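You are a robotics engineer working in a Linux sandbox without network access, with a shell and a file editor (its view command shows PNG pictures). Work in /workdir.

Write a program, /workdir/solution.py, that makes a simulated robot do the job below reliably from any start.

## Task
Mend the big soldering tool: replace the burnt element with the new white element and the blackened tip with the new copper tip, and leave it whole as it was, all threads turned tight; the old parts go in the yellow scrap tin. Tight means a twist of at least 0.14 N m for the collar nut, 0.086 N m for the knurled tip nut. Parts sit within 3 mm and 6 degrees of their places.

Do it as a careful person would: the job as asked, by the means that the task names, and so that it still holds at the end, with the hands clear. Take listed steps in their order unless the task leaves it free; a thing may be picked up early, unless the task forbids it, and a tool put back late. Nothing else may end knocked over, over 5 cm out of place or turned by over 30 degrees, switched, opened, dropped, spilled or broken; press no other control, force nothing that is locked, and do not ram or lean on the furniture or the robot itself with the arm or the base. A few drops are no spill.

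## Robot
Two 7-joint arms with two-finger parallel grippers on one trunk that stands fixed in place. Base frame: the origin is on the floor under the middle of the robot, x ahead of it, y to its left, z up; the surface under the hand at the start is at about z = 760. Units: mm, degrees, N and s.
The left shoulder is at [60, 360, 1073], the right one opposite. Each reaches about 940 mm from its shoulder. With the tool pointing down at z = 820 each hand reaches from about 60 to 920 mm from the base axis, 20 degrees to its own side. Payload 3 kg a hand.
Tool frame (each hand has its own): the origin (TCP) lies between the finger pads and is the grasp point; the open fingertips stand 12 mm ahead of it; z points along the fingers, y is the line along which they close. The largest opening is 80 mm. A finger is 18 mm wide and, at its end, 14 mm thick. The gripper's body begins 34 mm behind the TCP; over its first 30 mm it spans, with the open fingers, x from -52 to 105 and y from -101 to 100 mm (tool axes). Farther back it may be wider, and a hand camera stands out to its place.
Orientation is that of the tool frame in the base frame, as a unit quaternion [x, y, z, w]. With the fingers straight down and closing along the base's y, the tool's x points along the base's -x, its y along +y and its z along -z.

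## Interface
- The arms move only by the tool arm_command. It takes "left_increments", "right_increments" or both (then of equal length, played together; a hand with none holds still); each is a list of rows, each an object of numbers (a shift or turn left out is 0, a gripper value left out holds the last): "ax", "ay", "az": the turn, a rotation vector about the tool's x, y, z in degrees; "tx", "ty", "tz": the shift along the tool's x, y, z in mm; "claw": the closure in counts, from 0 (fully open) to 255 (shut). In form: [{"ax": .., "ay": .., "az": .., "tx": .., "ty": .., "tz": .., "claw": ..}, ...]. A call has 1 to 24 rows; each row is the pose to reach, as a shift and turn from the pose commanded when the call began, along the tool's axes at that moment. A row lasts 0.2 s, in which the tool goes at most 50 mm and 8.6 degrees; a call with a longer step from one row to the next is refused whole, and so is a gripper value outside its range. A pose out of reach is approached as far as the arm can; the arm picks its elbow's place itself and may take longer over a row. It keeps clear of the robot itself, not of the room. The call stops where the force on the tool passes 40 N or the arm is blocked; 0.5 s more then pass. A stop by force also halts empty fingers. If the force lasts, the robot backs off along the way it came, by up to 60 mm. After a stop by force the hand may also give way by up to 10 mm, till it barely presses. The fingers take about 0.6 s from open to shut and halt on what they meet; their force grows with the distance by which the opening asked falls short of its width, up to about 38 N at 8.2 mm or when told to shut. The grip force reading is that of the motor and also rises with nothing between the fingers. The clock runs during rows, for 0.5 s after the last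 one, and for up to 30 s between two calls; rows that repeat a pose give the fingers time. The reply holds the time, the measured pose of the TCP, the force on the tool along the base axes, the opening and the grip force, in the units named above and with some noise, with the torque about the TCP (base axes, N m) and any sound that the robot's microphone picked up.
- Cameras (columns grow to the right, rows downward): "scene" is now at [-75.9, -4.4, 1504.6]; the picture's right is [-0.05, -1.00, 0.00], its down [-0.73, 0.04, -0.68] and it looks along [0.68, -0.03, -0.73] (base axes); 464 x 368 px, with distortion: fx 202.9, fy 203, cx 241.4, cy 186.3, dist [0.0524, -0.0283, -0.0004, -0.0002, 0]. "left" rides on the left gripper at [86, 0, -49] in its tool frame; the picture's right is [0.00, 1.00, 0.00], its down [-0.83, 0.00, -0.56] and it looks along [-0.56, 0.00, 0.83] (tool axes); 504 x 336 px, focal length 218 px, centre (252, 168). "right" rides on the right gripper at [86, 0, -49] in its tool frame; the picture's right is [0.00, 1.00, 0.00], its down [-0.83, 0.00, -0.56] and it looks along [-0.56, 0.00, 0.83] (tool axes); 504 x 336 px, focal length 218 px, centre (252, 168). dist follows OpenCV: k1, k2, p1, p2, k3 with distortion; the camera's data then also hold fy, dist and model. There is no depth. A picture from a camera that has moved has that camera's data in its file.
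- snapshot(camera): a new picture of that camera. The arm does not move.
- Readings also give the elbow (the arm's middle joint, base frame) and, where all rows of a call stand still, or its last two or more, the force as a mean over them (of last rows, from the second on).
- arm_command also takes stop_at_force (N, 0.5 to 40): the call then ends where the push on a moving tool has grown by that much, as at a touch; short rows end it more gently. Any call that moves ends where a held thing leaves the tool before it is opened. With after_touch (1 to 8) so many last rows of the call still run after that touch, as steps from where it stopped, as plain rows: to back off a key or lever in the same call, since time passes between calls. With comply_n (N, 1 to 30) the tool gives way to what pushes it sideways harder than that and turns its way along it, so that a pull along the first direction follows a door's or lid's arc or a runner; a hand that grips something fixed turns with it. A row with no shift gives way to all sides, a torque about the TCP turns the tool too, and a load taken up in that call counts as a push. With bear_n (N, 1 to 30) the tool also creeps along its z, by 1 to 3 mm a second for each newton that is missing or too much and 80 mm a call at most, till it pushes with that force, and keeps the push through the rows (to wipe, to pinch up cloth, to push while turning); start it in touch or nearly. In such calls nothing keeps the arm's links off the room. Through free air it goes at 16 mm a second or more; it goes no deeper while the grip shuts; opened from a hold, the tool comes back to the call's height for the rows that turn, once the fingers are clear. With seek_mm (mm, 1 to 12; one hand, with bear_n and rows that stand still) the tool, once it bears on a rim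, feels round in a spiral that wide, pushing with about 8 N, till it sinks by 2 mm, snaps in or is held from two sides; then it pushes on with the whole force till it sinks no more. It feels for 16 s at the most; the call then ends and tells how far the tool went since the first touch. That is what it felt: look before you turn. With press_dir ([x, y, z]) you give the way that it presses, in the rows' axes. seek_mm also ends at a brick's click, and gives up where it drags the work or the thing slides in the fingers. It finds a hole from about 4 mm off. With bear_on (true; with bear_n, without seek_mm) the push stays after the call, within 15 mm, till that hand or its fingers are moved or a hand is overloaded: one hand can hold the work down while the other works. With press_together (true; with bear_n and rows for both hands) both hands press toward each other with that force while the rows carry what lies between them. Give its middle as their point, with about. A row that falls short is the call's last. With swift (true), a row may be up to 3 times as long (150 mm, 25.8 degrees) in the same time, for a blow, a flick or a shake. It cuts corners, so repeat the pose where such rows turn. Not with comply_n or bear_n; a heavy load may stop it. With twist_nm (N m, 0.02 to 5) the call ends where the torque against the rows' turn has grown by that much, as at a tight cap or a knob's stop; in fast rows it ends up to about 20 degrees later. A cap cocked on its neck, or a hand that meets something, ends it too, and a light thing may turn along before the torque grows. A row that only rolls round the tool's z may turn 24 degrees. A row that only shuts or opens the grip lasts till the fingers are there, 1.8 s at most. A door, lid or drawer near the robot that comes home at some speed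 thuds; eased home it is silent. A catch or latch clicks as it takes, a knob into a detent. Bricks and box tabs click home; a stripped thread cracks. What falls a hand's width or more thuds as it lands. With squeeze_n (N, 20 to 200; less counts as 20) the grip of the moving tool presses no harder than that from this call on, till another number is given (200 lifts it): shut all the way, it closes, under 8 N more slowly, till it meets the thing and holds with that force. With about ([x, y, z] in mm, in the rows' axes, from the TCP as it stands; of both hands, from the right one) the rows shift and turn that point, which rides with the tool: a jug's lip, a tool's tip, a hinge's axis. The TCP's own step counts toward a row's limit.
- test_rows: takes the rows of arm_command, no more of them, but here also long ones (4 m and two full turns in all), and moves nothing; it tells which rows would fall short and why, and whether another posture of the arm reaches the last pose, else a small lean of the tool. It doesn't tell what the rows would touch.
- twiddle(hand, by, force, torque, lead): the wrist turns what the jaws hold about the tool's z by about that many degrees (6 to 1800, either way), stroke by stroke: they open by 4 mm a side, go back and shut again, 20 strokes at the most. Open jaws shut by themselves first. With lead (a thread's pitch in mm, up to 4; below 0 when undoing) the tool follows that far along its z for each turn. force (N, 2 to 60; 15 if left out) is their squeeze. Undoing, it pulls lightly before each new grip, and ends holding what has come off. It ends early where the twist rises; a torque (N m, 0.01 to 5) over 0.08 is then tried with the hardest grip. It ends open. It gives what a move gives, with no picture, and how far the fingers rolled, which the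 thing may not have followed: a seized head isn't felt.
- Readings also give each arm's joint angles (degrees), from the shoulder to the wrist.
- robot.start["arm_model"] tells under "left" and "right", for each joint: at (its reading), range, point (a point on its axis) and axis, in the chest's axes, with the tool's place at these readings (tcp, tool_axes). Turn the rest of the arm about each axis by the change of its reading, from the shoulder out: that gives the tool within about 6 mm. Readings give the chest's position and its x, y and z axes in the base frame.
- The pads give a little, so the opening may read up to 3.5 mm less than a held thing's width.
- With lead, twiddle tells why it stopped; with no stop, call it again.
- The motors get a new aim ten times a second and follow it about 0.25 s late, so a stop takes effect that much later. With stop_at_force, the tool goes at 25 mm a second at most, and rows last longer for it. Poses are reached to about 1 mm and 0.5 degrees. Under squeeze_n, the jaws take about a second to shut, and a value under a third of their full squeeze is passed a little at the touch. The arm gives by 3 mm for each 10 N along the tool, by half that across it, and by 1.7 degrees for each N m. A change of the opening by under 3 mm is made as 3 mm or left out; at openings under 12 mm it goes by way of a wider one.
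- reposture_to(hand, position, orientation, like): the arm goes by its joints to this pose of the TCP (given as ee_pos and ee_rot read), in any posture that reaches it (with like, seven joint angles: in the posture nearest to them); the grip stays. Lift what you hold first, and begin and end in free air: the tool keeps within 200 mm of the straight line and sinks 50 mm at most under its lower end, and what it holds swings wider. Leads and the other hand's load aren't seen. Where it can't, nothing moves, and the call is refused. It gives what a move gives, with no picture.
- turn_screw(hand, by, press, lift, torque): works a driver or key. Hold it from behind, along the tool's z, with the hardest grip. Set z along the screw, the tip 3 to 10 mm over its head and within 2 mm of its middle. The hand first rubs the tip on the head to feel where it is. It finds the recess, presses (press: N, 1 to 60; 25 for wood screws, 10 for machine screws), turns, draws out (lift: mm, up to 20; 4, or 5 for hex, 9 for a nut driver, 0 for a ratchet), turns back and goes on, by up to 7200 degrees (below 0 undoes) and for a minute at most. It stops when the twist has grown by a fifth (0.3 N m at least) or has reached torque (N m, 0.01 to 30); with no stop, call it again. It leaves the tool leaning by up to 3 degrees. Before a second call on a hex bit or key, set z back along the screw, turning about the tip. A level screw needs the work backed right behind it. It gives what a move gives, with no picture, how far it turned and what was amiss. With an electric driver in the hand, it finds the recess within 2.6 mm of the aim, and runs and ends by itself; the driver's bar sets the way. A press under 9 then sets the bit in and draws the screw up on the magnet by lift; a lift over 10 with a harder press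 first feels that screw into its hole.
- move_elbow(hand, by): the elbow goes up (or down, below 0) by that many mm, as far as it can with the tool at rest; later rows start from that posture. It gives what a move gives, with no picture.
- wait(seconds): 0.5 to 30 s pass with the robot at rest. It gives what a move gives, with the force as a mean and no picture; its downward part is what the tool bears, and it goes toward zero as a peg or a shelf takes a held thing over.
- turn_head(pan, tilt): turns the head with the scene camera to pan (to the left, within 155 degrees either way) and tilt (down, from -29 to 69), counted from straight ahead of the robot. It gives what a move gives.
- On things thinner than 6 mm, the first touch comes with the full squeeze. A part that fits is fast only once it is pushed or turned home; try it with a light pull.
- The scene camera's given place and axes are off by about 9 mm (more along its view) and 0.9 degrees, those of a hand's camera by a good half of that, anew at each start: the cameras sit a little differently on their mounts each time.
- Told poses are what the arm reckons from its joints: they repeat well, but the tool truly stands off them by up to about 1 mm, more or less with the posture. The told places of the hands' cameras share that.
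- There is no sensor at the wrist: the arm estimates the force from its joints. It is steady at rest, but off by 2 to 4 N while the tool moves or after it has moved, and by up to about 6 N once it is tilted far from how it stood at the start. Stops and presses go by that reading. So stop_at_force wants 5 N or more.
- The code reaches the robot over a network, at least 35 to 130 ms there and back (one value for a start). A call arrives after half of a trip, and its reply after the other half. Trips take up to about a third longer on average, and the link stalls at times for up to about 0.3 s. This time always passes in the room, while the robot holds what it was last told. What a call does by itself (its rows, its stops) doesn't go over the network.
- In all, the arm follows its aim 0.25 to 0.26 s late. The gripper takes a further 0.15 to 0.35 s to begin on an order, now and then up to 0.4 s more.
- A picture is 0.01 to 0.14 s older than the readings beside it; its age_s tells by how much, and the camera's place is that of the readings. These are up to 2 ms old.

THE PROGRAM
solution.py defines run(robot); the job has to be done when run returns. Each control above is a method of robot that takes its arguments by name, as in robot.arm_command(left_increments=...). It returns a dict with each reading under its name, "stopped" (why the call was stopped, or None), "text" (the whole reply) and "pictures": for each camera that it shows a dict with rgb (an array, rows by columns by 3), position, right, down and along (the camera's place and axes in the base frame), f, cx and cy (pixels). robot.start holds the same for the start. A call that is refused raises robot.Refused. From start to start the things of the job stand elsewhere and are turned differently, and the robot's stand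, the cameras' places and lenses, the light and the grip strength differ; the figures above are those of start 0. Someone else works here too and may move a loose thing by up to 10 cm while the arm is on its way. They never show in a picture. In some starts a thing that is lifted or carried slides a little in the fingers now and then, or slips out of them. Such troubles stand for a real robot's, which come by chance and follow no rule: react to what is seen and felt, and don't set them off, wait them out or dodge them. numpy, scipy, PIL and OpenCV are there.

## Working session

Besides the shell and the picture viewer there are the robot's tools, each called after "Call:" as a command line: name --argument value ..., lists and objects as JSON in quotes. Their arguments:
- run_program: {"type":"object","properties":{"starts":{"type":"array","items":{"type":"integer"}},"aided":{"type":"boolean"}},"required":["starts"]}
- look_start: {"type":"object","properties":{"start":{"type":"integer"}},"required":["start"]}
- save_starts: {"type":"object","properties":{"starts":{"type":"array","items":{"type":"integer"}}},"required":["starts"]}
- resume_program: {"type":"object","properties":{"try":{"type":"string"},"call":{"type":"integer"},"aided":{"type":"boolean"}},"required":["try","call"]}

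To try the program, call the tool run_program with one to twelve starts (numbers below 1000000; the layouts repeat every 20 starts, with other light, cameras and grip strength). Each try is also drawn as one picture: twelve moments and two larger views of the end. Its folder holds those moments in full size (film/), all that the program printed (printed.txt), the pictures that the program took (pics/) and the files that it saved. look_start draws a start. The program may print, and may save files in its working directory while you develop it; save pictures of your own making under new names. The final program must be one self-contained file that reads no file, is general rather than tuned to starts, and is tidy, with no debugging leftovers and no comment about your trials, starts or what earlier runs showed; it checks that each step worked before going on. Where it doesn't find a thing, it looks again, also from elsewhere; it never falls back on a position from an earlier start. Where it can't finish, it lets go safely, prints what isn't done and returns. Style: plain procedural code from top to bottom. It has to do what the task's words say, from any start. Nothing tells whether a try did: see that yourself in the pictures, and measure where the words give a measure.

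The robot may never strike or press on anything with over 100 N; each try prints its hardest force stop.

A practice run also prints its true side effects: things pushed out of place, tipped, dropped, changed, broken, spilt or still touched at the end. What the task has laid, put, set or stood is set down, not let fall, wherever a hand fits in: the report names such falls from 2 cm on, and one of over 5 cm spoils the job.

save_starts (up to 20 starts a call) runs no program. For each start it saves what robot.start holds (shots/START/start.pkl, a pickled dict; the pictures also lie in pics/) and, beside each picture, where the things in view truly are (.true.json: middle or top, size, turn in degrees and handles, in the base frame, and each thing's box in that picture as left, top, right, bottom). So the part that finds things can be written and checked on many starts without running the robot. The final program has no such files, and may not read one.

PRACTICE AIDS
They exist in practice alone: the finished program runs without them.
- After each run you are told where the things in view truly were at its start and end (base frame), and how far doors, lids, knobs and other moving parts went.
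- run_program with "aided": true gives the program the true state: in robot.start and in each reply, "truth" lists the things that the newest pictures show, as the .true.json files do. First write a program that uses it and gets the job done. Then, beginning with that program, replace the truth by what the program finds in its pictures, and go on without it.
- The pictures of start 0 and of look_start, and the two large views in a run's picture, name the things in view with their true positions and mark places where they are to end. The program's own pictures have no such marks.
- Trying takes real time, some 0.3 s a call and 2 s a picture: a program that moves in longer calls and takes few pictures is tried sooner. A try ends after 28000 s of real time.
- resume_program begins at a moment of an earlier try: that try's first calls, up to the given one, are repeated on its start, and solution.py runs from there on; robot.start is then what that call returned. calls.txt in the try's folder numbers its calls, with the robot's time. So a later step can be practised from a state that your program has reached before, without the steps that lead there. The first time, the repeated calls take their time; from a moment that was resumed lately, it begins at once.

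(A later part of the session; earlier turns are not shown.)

```bash
cd /workdir; ls; wc -l src/*.py; cat dev/build.sh
```

```text
dev
old
pics
runs
shots
solution.py
src
start0
  180 src/a_motion.py
  192 src/b_vision.py
   94 src/c_find.py
  293 src/d_bench.py
  249 src/e_parts.py
  225 src/f_job.py
   48 src/z_debug.py
 1281 total
#!/bin/bash
cd /workdir
if [ "$1" = final ]; then cat src/[a-y]_*.py | grep -v '#DBG' > solution.py; else cat src/[a-y]_*.py src/z_debug.py > solution.py; fi
python3 -m py_compile solution.py && rm -rf __pycache__ && wc -l solution.py
```

```bash
cd /workdir; cat src/f_job.py
```

```text
# ---------------------------------------------------------------- the tip nut

def turn_nut(way, presses, height):
    """Half turns of the tip nut, way 1 undoing; pressing on it keeps the barrel from spinning along."""
    yaw = S["radial"] + 70 - 90 * way
    straighten_arm()
    over_tool(215, yaw, 32)
    for press in presses:
        settle(on_tool(height + NUT_GRIP), yaw)
        if abs(jaws(0) - PARTS["tip nut"]["width"]) > 2.2:
            raise GiveUp("the tip nut is not on the tool")
        roll(180 * way, bear_n=press)
        jaws(32)
        height = min(max(height + 0.5 * way, NUT_FOOT), PARTS["tip nut"]["seat"])
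        go(above(S["aim"], height + NUT_GRIP + 1))
        roll(-180 * way)


def undo_nut():
    dbg_begin()  #DBG
    turn_nut(1, [25] + [10] * 8, NUT_FOOT)


def undo_nut_further():
    turn_nut(1, [30, 15, 10], NUT_FOOT + 2)


def tighten_nut():
    """Screw the tip nut down, tighten it against the pressed barrel, and see that it is as low as it was."""
    high = PARTS["tip nut"]["seat"] - NUT_FOOT
    for allowed in (1.3, 1.8, 2.3):
        turn_nut(-1, [8] * math.ceil(2 * high + 1.5) + [24, 24], NUT_FOOT + high)
        seen, match = height_of(look_round_tool(), NUT_ON_TOOL, on_tool(NUT_FOOT))
        high = seen - S["nut height"]
        log("NUT", "%.1f %.2f" % (high, match), dbg_true("tip nut", on_tool(NUT_FOOT)))  #DBG
        if high < allowed and match > 0.08:
            S["built in"] = {"new element", "spacer", "head"}
            return
    raise GiveUp("the tip nut does not go down its thread")


# ---------------------------------------------------------------- the collar nut

def at_collar(turn, lift, back=0.0):
    """The pose for gripping the collar from the side, turn counted from the line of the arm."""
    yaw = S["radial"] + turn
    point = on_tool(COLLAR_FOOT + 23 + lift) + 3 * heading(yaw)
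    return point - back * attitude(yaw, COLLAR_TILT)[:, 2], yaw, COLLAR_TILT


def swing(turn, begin_lift, end_lift, **options):
    """Swing the hand round the collar to that turn."""
    first = S["yaw"] - S["radial"]
    count = max(1, math.ceil(abs(turn - first) / 7))
    why = follow([at_collar(first + (turn - first) * share, begin_lift + (end_lift - begin_lift) * share)
                  for share in np.arange(1, count + 1) / count], **options)
    if why == "out of reach":
        raise GiveUp("the arm cannot swing round the collar nut")
    return why


def collar_lift():
    """Look at the collar from the side. Gives how far it stands above where it was first seen."""
    view = look(*at_collar(SWING_MIDDLE, 0, 70), opening=58)
    height, match = height_of([view], COLLAR_ON_TOOL, on_tool(COLLAR_FOOT + 3), 9)
    log("COLLAR", "%.1f %.2f" % (height - S["table"], match), dbg_true("collar", on_tool(COLLAR_FOOT)))  #DBG
    if match < 0.12:
        raise GiveUp("the collar nut is not to be seen on the tool")
    return min(max(height - S.setdefault("collar height", height), 0), COLLAR_TRAVEL)


def face_collar():
    point, yaw, tilt = at_collar(SWING_MIDDLE, 0, 70)
    straighten_arm()
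    rise()
    go(above(point, TRAVEL), yaw, 0)
    go(above(point, TRAVEL), yaw, tilt)


def close_in(lift):
    go(*at_collar(SWING_MIDDLE, lift, 20))
    adopt_measured()
    go(*at_collar(SWING_MIDDLE, lift), step=5, stop_at_force=12)


def grip_collar():
    if abs(jaws(0) - 39) > 3:
        raise GiveUp("the collar nut is not between the fingers")


def leave_collar():
    jaws(58)
    go(*at_collar(S["yaw"] - S["radial"], 0, 70))
    go(above(S["aim"], TRAVEL))
    rise()


def undo_collar():
    """Unscrew the collar until a light pull lifts it."""
    face_collar()
    lift = collar_lift()
    close_in(lift)
    for _ in range(28):
        swing(SWING_BEGIN, lift, lift)
        grip_collar()
        raised = min(COLLAR_TRAVEL, lift + (SWING_END - SWING_BEGIN) / 180)
        swing(SWING_END, lift, raised)
        if lift >= COLLAR_TRAVEL:
            if not move(S["aim"] + 4 * UP, step=1, stop_at_force=8):
                move(S["aim"] - 4 * UP, step=1, stop_at_force=6)
                leave_collar()
                return
            move(*at_collar(SWING_END, lift))
        lift = raised
        jaws(54)
    raise GiveUp("the collar nut does not come free")


def tighten_collar():
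    """Screw the collar down till it resists thrice or the fingers slip round it, and see that it is down."""
    face_collar()
    lift = collar_lift()
    for allowed in (2.0, 2.6, 3.2):
        to_go, resisted = 180 * COLLAR_TRAVEL + 360, 0
        close_in(lift)
        while to_go > 0 and resisted < 3:
            swing(SWING_END, lift, lift)
            grip_collar()
            stopped = swing(SWING_BEGIN, lift, max(0, lift - (SWING_END - SWING_BEGIN) / 180), twist_nm=0.6)
            turned = SWING_END + S["radial"] - S["yaw"]
            to_go, lift = to_go - turned, max(0, lift - turned / 180)
            resisted = resisted + 1 if stopped else 0
            if stopped:
                # The hand eases back after such a stop, so the collar is nipped up again before it is let go.
                swing(S["yaw"] - S["radial"] - 13, lift, lift)
            log("TIGHTEN", "%d" % to_go, resisted, S["reply"]["right_moment"], dbg_true("collar", on_tool(COLLAR_FOOT)))  #DBG
            jaws(54)
        swing(SWING_MIDDLE, lift, lift)
        lift = collar_lift()
        if lift < allowed:
            leave_collar()
            return
    raise GiveUp("the collar nut does not go down its thread")


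# ---------------------------------------------------------------- the job

def close_up():
    """Tighten the collar over an element that sits in its catch. Work on the tip nut can jolt it out."""
    for tries_left in (3, 2, 1, 0):
        if S["popped"]:
            undo_collar()
            transfer("head", park, undo_collar)
            press_element()
            transfer("head", build_in)
        if not S["popped"] or not tries_left:
            tighten_collar()
        if not S["popped"]:
            return
    S["doubts"].append("the white element is in its place but was heard to leave its catch")


def withdraw():
    go(above(S["aim"], TRAVEL + 100))


def let_go():
    """Set down what the hand holds and take the hand clear."""
    try:
        if S["tilt"] < -50 and S["aim"][2] - S["table"] < 150:
            leave_collar()
        if S["holding"]:
            rise()
            park(S["holding"])
    except (GiveUp, Dropped, S["robot"].Refused) as trouble:
        print(f"The part could not be set aside: {trouble}.")
    try:
        if S["holding"]:
            S["holding"] = None
            move(above(S["aim"], 14), step=1.25, stop_at_force=6)
        release()
        rise()
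    except (GiveUp, S["robot"].Refused) as trouble:
        print(f"The hand could not be lifted clear: {trouble}.")


def run(robot):
    begin(robot)
    steps = [
        ("find the tool and the parts", survey),
        ("undo the tip nut", undo_nut),
        ("take off the tip nut", transfer, "tip nut", park, undo_nut_further),
        ("take off the sleeve", transfer, "sleeve", park),
        ("scrap the blackened tip", transfer, "old tip", scrap),
        ("undo the collar nut", undo_collar),
        ("lift off barrel, shield and collar", transfer, "barrel", park, undo_collar),
        ("take off the spacer", transfer, "spacer", park),
        ("scrap the burnt element", transfer, "old element", scrap),
        ("fit the white element", transfer, "new element", build_in),
        ("push the element home", press_element),
        ("put back the spacer", transfer, "spacer", build_in),
        ("put back barrel, shield and collar", transfer, "barrel", build_in),
        ("fit the copper tip", transfer, "new tip", build_in),
        ("put back the sleeve", transfer, "sleeve", build_in),
        ("put back the tip nut", transfer, "tip nut", build_in),
        ("tighten the tip nut", tighten_nut),
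        ("tighten the collar nut", close_up),
        ("take the hand clear", withdraw),
    ]
    for done, (_, step, *details) in enumerate(steps):
        log("STEP", steps[done][0])  #DBG
        try:
            step(*details)
        except (GiveUp, robot.Refused) as trouble:
            log("GIVEUP", trouble)  #DBG
            let_go()
            print(f"Stopped because {trouble}. Not done: " + "; ".join(left[0] for left in steps[done:]) + ".")
            break
    else:
        dbg_end()  #DBG
        print("The soldering tool is mended, with both nuts tight.")
    for doubt in S["doubts"]:
        print(f"In doubt: {doubt}.")
```

```bash
cd /workdir; cat src/e_parts.py
```

```text
# ---------------------------------------------------------------- handling parts

def hand_for(foot, yaw):
    """Where the TCP must be for the held part to stand at foot."""
    return foot - attitude(yaw, held_tilt()) @ S["held foot"]


def held_foot():
    return S["pos"] + S["rot"] @ S["held foot"]


def release():
    jaws(min(S["width"] + 16, 80))


def leave_spacer():
    """The spacer can ride up inside the collar. Shake it down while it is still threaded on the element."""
    for _ in range(5):
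        follow([(S["aim"] - depth * UP, S["yaw"], 0) for depth in (14, 0, 14, 0, 14, 0, 0, 0)])
        view = photo()
        ring = np.array([heading(bearing(view["eye"] - S["axis"]) + turn) for turn in range(-40, 41, 10)])
        log("SPACER", "%.2f" % (warmth(view, on_tool(107) + 14 * ring) - warmth(view, on_tool(92) + 19 * ring)))  #DBG
        if warmth(view, on_tool(107) + 14 * ring) > warmth(view, on_tool(92) + 19 * ring) + 0.1:
            return
    S["doubts"].append("the spacer was not to be seen under the lifted collar")


def take(name):
    """Grip a part and lift it to travel height. Tells what was amiss: "missed", "stuck" or None."""
    part = PARTS[name]
    opening = part["width"] + 16
    straighten_arm()
    if name in S["places"]:
        foot, yaw, S["grip"] = find_again(name)
    else:
        foot, yaw, S["grip"] = on_tool(part["seat"]), S["usual yaw"], grips(name)[0]
        over_tool(part["seat"] + part["grip"] + 30, yaw, opening)
    point, tilt = foot + S["grip"][0] * UP, S["grip"][1]
    settle(point + 22 * UP, yaw, tilt)
    blocked = move(point, yaw, tilt, step=5, stop_at_force=8)
    if blocked or abs(jaws(0) - part["width"]) > 2.2:
        log("MISSED", name, blocked, S["width"])  #DBG
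        jaws(opening)
        rise()
        return "missed"
    S["holding"] = name
    S["held foot"] = S["rot"].T @ (foot - S["pos"]) * [1, 0, 1]
    dbg_held("grip")  #DBG
    start = S["aim"]
    for height, step in ((6, 1), (38, 4)):
        if move(start + height * UP, step=step, stop_at_force=part["pull"]):
            log("STUCK", name, S["pos"] - start)  #DBG
            move(start, step=1.25, stop_at_force=part["pull"] + 5)
            jaws(opening)
            return "stuck"
    if name in ("barrel", "head") and name not in S["places"]:
        leave_spacer()
    go(above(start, TRAVEL), step=25)
    S["places"].pop(name, None)
    S["built in"].discard(name)
    return None


def check_hold():
    """See whether the part has slid in the fingers, and allow for it. Gives the picture."""
    shape = shape_of(S["holding"])
    if S["holding"] in ("barrel", "head"):
        shape = HANGING_COLLAR + shape[3:]
    view = look(S["aim"], S["yaw"], held_tilt())
    height, match = height_of([view], shape, held_foot(), 16)
    log("HOLD", S["holding"], "%.1f %.2f" % (held_foot()[2] - height, match))  #DBG
    if match > height_of([view], shape, held_foot(), 2)[1] + 0.09:
        S["held foot"] += S["rot"][2] * (height - held_foot()[2])
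    dbg_held("look")  #DBG
    return view


def lower(foot, yaw, lead):
    """Bring the held part down by touch. Gives how far it stopped above foot."""
    point = hand_for(foot, yaw)
    go(level(point, S["aim"][2]), yaw, held_tilt())
    go(point + (lead + 26) * UP)
    adopt_measured()
    settle(point + (lead + 14) * UP, yaw, held_tilt())
    if not move(point + 3 * UP, step=1.25, stop_at_force=6):
        move(point - 16 * UP, step=1, stop_at_force=5)
    dbg_held("down %.1f" % (S["pos"][2] - point[2]))  #DBG
    return S["pos"][2] - point[2]


def spot_is_free(name, foot):
    gaps = [np.linalg.norm((foot - other)[:2]) for other in S["places"].values()]
    return min(gaps, default=99) > 38 and beyond_tin(foot) > 28 and free_yaw(name, foot, S["grip"]) is not None


def park(name):
    """Stand the held part on a free spot beside the stand."""
    for forward, aside in SPOTS:
        foot = on_tool(0) + forward * heading(S["ahead"]) - aside * S["rack side"] * heading(S["ahead"] + 90)
        if not spot_is_free(name, foot):
            continue
        go(above(foot, TRAVEL), free_yaw(name, foot, S["grip"]), held_tilt())
        tin, tin_yaw, match = spot_tin([check_hold()], foot, 130)
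        if match > TIN_MATCH and np.linalg.norm(tin - foot) < 110:
            S["tin"], S["tin yaw"] = tin, tin_yaw
        hanging = 26 if name in ("barrel", "head") else 0
        if spot_is_free(name, foot) and -13 < lower(foot, free_yaw(name, foot, S["grip"]), hanging) < 14:
            S["places"][name] = above(held_foot(), 0)
            release()
            rise()
            return True
        rise()
    raise GiveUp(f"there is no free spot for the {name}")


def feel_in(name, yaw):
    """Lower the held part onto its seat, feeling for the way where it catches. Tells whether it got there."""
    foot = on_tool(PARTS[name]["seat"])
    high = lower(foot, yaw, PARTS[name]["lead"])
    for forward, aside in NUDGES:
        if high < 3.5:
            break
        log("CAUGHT", name, "%.1f" % high)  #DBG
        if name in ("tip nut", "sleeve", "spacer"):
            down = list(map(float, -S["aim_rot"][2]))
            send([{}, {}], (S["aim"], S["aim_rot"], yaw, held_tilt()), bear_n=8, seek_mm=3, press_dir=down)
            adopt_measured()
        if held_foot()[2] - foot[2] > high - 3:
            point = hand_for(foot + forward * heading(yaw) + aside * heading(yaw + 90), yaw)
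            go(S["aim"] + 5 * UP, step=2.5)
            settle(level(point, S["aim"][2]), yaw, held_tilt())
        move(level(S["aim"], hand_for(foot, yaw)[2] - 8), step=1, stop_at_force=5)
        high = held_foot()[2] - foot[2]
        dbg_held("again %.1f" % high)  #DBG
    return -6 < high < 3.5


def build_in(name):
    """Put the held part in its place on the tool. Tells whether it is seen there."""
    seat, shape, yaw = PARTS[name]["seat"], shape_of(name), S["usual yaw"]
    go(on_tool(TRAVEL), yaw, held_tilt())
    check_hold()
    if not feel_in(name, yaw):
        go(on_tool(TRAVEL), step=10)
        park(name)
        return False
    release()
    over = on_tool(seat + shape[-1][1] + 45)
    go(over)
    for turn in (0, 70):
        match = height_of([look(over, yaw + turn)], shape, on_tool(seat), 4)[1]
        log("BUILT", name, "0 %.2f" % match, dbg_true(name, on_tool(seat)))  #DBG
        if match > 0.08:
            S["built in"].add(name)
            return True
    return False


def press_element():
    """Push the element into its catch with the shut fingertips."""
    top = PARTS["new element"]["seat"] + shape_of("new element")[-1][1] + 12
    over_tool(top + 30, S["usual yaw"])
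    jaws(0)
    for _ in range(3):
        settle(on_tool(top + 10), S["usual yaw"])
        if not move(on_tool(top - 6), step=1, stop_at_force=5):
            raise GiveUp("the white element is not in its socket")
        move(S["aim"] - 18 * UP, step=0.8, stop_at_force=31)
        go(on_tool(top + 25), step=5)
        if not S["popped"]:
            return


def tin_approach(length):
    """A leaning pose of the hand from which a rod tips over along the tin, and that the arm can take."""
    choices = []
    for turn in (0, 10, -10, 20, -20, 30, -30):
        for yaw in S["tin yaw"] + turn + 180 * np.arange(-2, 3):
            for tilt in (-30, -20):
                point = S["tin"] + 4 * UP - 25 * heading(yaw) - length * attitude(yaw, tilt)[:, 2]
                gap = clearance(point, yaw, tilt, apart_from="tin")
                if wrist_can(yaw) and gap > 6:
                    choices.append((min(gap, 25) - 0.2 * abs(turn) - 0.5 * (tilt + 30), point, yaw, tilt))
    for _, point, yaw, tilt in sorted(choices, key=lambda choice: -choice[0]):
        route = [(above(point, TRAVEL), (S["yaw"] + yaw) / 2, 0), (above(point, TRAVEL), yaw, 0),
                 (above(point, 205), yaw, tilt / 2), (above(point, 135), yaw, tilt), (point, yaw, tilt)]
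        if "fall short" not in S["robot"].test_rows(right_increments=rows_for(route))["text"]:
            return point, yaw, tilt
    raise GiveUp("the scrap tin cannot be reached")


def more_in_tin():
    """Tells whether another part has come to lie in the tin."""
    for _ in range(2):
        filling = find_tin()
        if filling > S["scrap"] + 100:
            S["scrap"] = filling
            return True
    return False


def scrap(name):
    """Lay the held rod into the tin."""
    for _ in range(4):
        find_tin()
        point, yaw, tilt = tin_approach(S["held foot"][2])
        go(above(point, TRAVEL), yaw, 0)
        tin, tin_yaw, match = spot_tin([look(above(point, 130), yaw, tilt)], S["tin"], 130)
        log("TIN2", tin - S["tin"], tin_yaw, "%.2f" % match, yaw, tilt)  #DBG
        if match > 0.25 and np.linalg.norm(tin - S["tin"]) < 14 and abs(wrap(tin_yaw - S["tin yaw"], 180)) < 15:
            if not move(point + 12 * UP, step=5, stop_at_force=6):
                move(point - 8 * UP, step=1, stop_at_force=5)
            log("TIN3", S["pos"] - point)  #DBG
            if S["pos"][2] - point[2] < 16:
                jaws(30)
                if not more_in_tin():
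                    S["doubts"].append(f"the {name} is not to be seen in the tin")
                return True
    raise GiveUp("the way into the scrap tin is blocked")


def transfer(name, deliver, loosen=None):
    """Take a part and deliver it; after a slip, find it and begin again."""
    troubles = []
    for _ in range(8):
        try:
            troubles.append(take(name))
            if troubles[-1] is None and deliver(name):
                return
        except Dropped:
            log("DROPPED", name, S["pos"], dbg_true(name, S["pos"]))  #DBG
            troubles.append("dropped")
            if np.linalg.norm((S["pos"] - S["axis"])[:2]) > 12:
                S["places"][name] = above(held_foot(), 0)
            else:
                S["places"].pop(name, None)
            jaws(PARTS[name]["width"] + 16)
            rise()
            if deliver is scrap and more_in_tin():
                S["places"].pop(name, None)
                return
        if troubles[-1] == "stuck" and loosen and name not in S["places"]:
            loosen()
        if troubles[-2:] == ["missed", "missed"]:
            S["places"][name] = search(name, S["places"].get(name, on_tool(0)))
            S["built in"].discard(name)
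    raise GiveUp(f"the {name} could not be moved")
```

```bash
cd /workdir; cat src/a_motion.py; cat src/z_debug.py
```

```text
"""Mend the soldering tool: new element, new tip, old parts into the scrap tin."""
import math
import re

import cv2
import numpy as np
from scipy import optimize
from scipy.spatial.transform import Rotation

BEARING_GIVE = 0.47  # mm that the commanded pose leads the hand for each N that it bears with
TABLE_GUESS = 760.0
RIGHT_SHOULDER = np.array([60.0, -360.0, 1073.0])
REST = np.array([450.0, -420.0, 1220.0])  # free air before the right shoulder
REST_POSTURE = [0, -25, 0, 125, 0, 80, 0]
UP = np.array([0.0, 0.0, 1.0])

S = {}  # the robot, its last readings and what is known of the bench


class GiveUp(Exception):
    """The job cannot be carried on."""


class Dropped(Exception):
    """The part has left the fingers."""


# ---------------------------------------------------------------- moving

def heading(yaw):
    return np.array([math.cos(math.radians(yaw)), math.sin(math.radians(yaw)), 0.0])


def bearing(vector):
    return math.degrees(math.atan2(vector[1], vector[0]))


def wrap(angle, period=360.0):
    return (angle + period / 2) % period - period / 2


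def level(point, z):
    return np.array([point[0], point[1], z], float)


def attitude(yaw, tilt=0.0):
    """Tool axes with the fingers down, swung by tilt towards the heading yaw."""
    return Rotation.from_euler("ZY", [yaw, -tilt], degrees=True).as_matrix() @ np.diag([-1.0, 1.0, -1.0])


def listen(reply):
    """The push fit of the element snaps as it takes and pops as it comes loose."""
    for sounds in re.findall(r"heard.*", reply["text"]):
        for sound in re.findall(r"snap|pop", sounds):
            S["popped"] = sound == "pop"


def note(reply):
    listen(reply)
    S["pos"] = np.array(reply["right_ee_pos"], float)
    S["rot"] = Rotation.from_quat(reply["right_ee_rot"]).as_matrix()
    S["force"] = np.array(reply["right_ft_force"], float)
    S["width"] = reply["right_gripper_width"]
    S["reply"] = reply
    return reply


def adopt_measured():
    """Count the following moves from where the hand really is."""
    S["aim"], S["aim_rot"] = S["pos"].copy(), S["rot"].copy()
    S["yaw"] += wrap(bearing(S["rot"][:, 1]) - 90 - S["yaw"])
    S["tilt"] = math.degrees(math.atan2(S["rot"][:, 2] @ heading(S["yaw"]), -S["rot"][2, 2]))


def closure(opening):
    return int(round(255 * (1 - opening / 80)))


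def rows_for(poses):
    rows = []
    for point, yaw, tilt in poses:
        shift = S["aim_rot"].T @ (point - S["aim"])
        turn = Rotation.from_matrix(S["aim_rot"].T @ attitude(yaw, tilt)).as_rotvec(degrees=True)
        rows.append(dict(zip(("tx", "ty", "tz", "ax", "ay", "az"), map(float, [*shift, *turn]))))
    return rows


def send(rows, end, **options):
    """Play rows and keep track of the commanded pose. Tells why they stopped, or None."""
    begin = S["aim"]
    reply = note(S["robot"].arm_command(right_increments=rows, **options))
    S["aim"], S["aim_rot"], S["yaw"], S["tilt"] = end
    why = reply["stopped"]
    if why and "row's line" in why and np.linalg.norm(end[0] - begin) > 0.1:
        way = (end[0] - begin) / np.linalg.norm(end[0] - begin)
        S["aim"] = begin + way * ((S["pos"] - begin) @ way)
    elif why:
        adopt_measured()
    elif "bear_n" in options:
        along = S["aim_rot"][:, 2]
        S["aim"] = S["aim"] + along * ((S["pos"] - S["aim"] - S["force"] * BEARING_GIVE) @ along)
    dbg_move(rows, options)  #DBG
    if "out of reach" in reply["text"]:
        adopt_measured()
        why = "out of reach"
    if S["holding"] and (S["width"] < 3 or "left the tool" in (why or "")):
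        raise Dropped
    return why


def follow(poses, opening=None, **options):
    for first in range(0, len(poses), 20):
        part = poses[first:first + 20]
        rows = rows_for(part)
        if opening is not None:
            rows[0]["claw"] = closure(opening)
        point, yaw, tilt = part[-1]
        why = send(rows, (point, attitude(yaw, tilt), yaw, tilt), **options)
        if why:
            return why
    return None


def line(point, yaw=None, tilt=None, step=40.0):
    point = np.array(point, float)
    yaw = S["yaw"] if yaw is None else yaw
    tilt = S["tilt"] if tilt is None else tilt
    turn = math.hypot(yaw - S["yaw"], tilt - S["tilt"])
    count = max(1, math.ceil(max(np.linalg.norm(point - S["aim"]) / step, turn / 7.5)))
    return [(S["aim"] + (point - S["aim"]) * k, S["yaw"] + (yaw - S["yaw"]) * k, S["tilt"] + (tilt - S["tilt"]) * k)
            for k in np.arange(1, count + 1) / count]


def move(point, yaw=None, tilt=None, step=40.0, **options):
    return follow(line(point, yaw, tilt, step), **options)


def go(point, yaw=None, tilt=None, **options):
    """A move through free air, which nothing may stop."""
    yaw, tilt = S["yaw"] if yaw is None else yaw, S["tilt"] if tilt is None else tilt
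    why = move(point, yaw, tilt, **options)
    if why and "left the tool" in why:
        why = move(point, yaw, tilt, **options)
    if why:
        raise GiveUp(f"a move was stopped: {why}")


def settle(point, yaw, tilt=0.0):
    """Go to a pose and work off the lag that the joints' friction leaves."""
    go(point, yaw, tilt)
    for _ in range(3):
        if np.linalg.norm(S["pos"] - point) < 0.45:
            break
        adopt_measured()
        go(point, yaw, tilt)


def roll(angle, **options):
    """Turn about the fingers' own axis; above 0 is anticlockwise from above."""
    count = math.ceil(abs(angle) / 20)
    rows = [{"az": -angle * (k + 1) / count} for k in range(count)]
    end_rot = S["aim_rot"] @ Rotation.from_euler("z", -angle, degrees=True).as_matrix()
    return send(rows, (S["aim"], end_rot, S["yaw"] + angle, S["tilt"]), **options)


def jaws(opening):
    """Open to that width, or shut with 0. Gives the width reached."""
    if opening:
        S["holding"] = None
    note(S["robot"].arm_command(right_increments=[{"claw": closure(opening)}]))
    dbg_move([opening], {})  #DBG
    return S["width"]


def begin(robot):
    S.clear()
    S.update(robot=robot, yaw=0.0, holding=None, popped=False, places={}, scrap=0, doubts=[],
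             mount=np.zeros(6), table=TABLE_GUESS)
    note(robot.start)
    adopt_measured()

np.set_printoptions(precision=1, suppress=True, linewidth=250)
import sys as _sys, time as _time, pickle as _pickle
_LOG = open('log.txt', 'w'); _D = {'n': 0}; _T = {}; _PK = open('views.pk', 'wb')
_NM = {'tip nut':'knurled tip nut','sleeve':'tip sleeve','old tip':'blackened tip','barrel':'steel barrel','spacer':'ceramic spacer','old element':'burnt element','new element':'white element','new tip':'copper tip','collar':'collar nut','head':'steel barrel'}
def log(*a): print('  #', *a, file=_LOG, flush=True)
def _out(*a): print(*a, file=_LOG, flush=True)
def dbg_truth(r):
    t = r.get('truth', []); t = t['things'] if isinstance(t, dict) else t; o = []
    for x in t:
        n = x['name']
        if 'size' in x and 'centre' in x and 'dispenser' not in n:
            _T[n] = dict(x, n=_D['n'])
            s = '%s:%d,%d,%d-%d/%d/%d' % (n.split()[-1] if 'element' not in n and n[-3:] not in ('tip','nut') else n.split()[0], *x['centre'][:2], *x['foot_top_z'], x['yaw'], x['tilt'])
            if _D.get(n) != s: o.append(s)
            _D[n] = s
    if o: _out('      T', ' '.join(o))
def dbg_true(name, foot):
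    x = _T.get(_NM[name])
    if not x: return ''
    return 'true%s %s yaw %d tilt %d' % ('' if x['n'] == _D['n'] else '(old)', np.r_[x['centre'][:2], x['foot_top_z'][0]] - foot, x['yaw'], x['tilt'])
def dbg_held(tag):
    x = _T.get(_NM[S['holding']])
    if not x: return log('HELD', S['holding'], tag, S['held foot'])
    log('HELD', S['holding'], tag, S['held foot'], 'true-est' + ('' if x['n'] == _D['n'] else '(old)'), S['rot'].T @ (np.r_[x['centre'][:2], x['foot_top_z'][0]] - held_foot()), 'tilt', x['tilt'])
def _who():
    fr = _sys._getframe(2); names = []
    while fr and len(names) < 3:
        if fr.f_code.co_name not in ('send', 'follow', 'move', 'go', '<listcomp>', '<lambda>', 'photo'): names.append(fr.f_code.co_name)
        if fr.f_code.co_name == 'run': break
        fr = fr.f_back
    return '<'.join(names)
def dbg_move(rows, options):
    r = S['reply']; _D['n'] += 1
    f = lambda v: ','.join('%g' % round(x, 2) for x in v)
    _out(_D['n'], _who(), 'p', f(S['pos']), 'y%.0f t%.0f' % (S['yaw'], S['tilt']), 'e', f(np.round(S['pos'] - S['aim'], 1)), 'er', f(np.round(Rotation.from_matrix(S['rot'] @ S['aim_rot'].T).as_rotvec(degrees=True), 1)),
        'F', f(r['right_ft_force']), 'M', f(r['right_moment']), 'w', S['width'], 'g', r['right_finger_force'], 'J', f(np.round(r['right_joint angles'])), *['%s=%s' % kv for kv in options.items()])
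    for l in r['text'].split('\n'):
        if not l.startswith(('t:', 'left_', 'right_', 'chest', 'head', 'pictures', 'left joints', 'right joints', 'truth', 'stops so far')): _out('     |', l[:110])
    dbg_truth(r)
def dbg_snap(reply, cam):
    _D['n'] += 1; who = _who(); _out(_D['n'], 'snap', cam, who); dbg_truth(reply)
    p = dict(reply['pictures'][cam]); p['png'] = cv2.imencode('.png', p.pop('rgb'))[1]
    _pickle.dump(dict(p, n=_D['n'], cam=cam, who=who, S={k: v for k, v in S.items() if k not in ('robot', 'reply')}, truth=dict(_T)), _PK); _PK.flush()
def dbg_end():
    pass
def dbg_begin():
    pass
```

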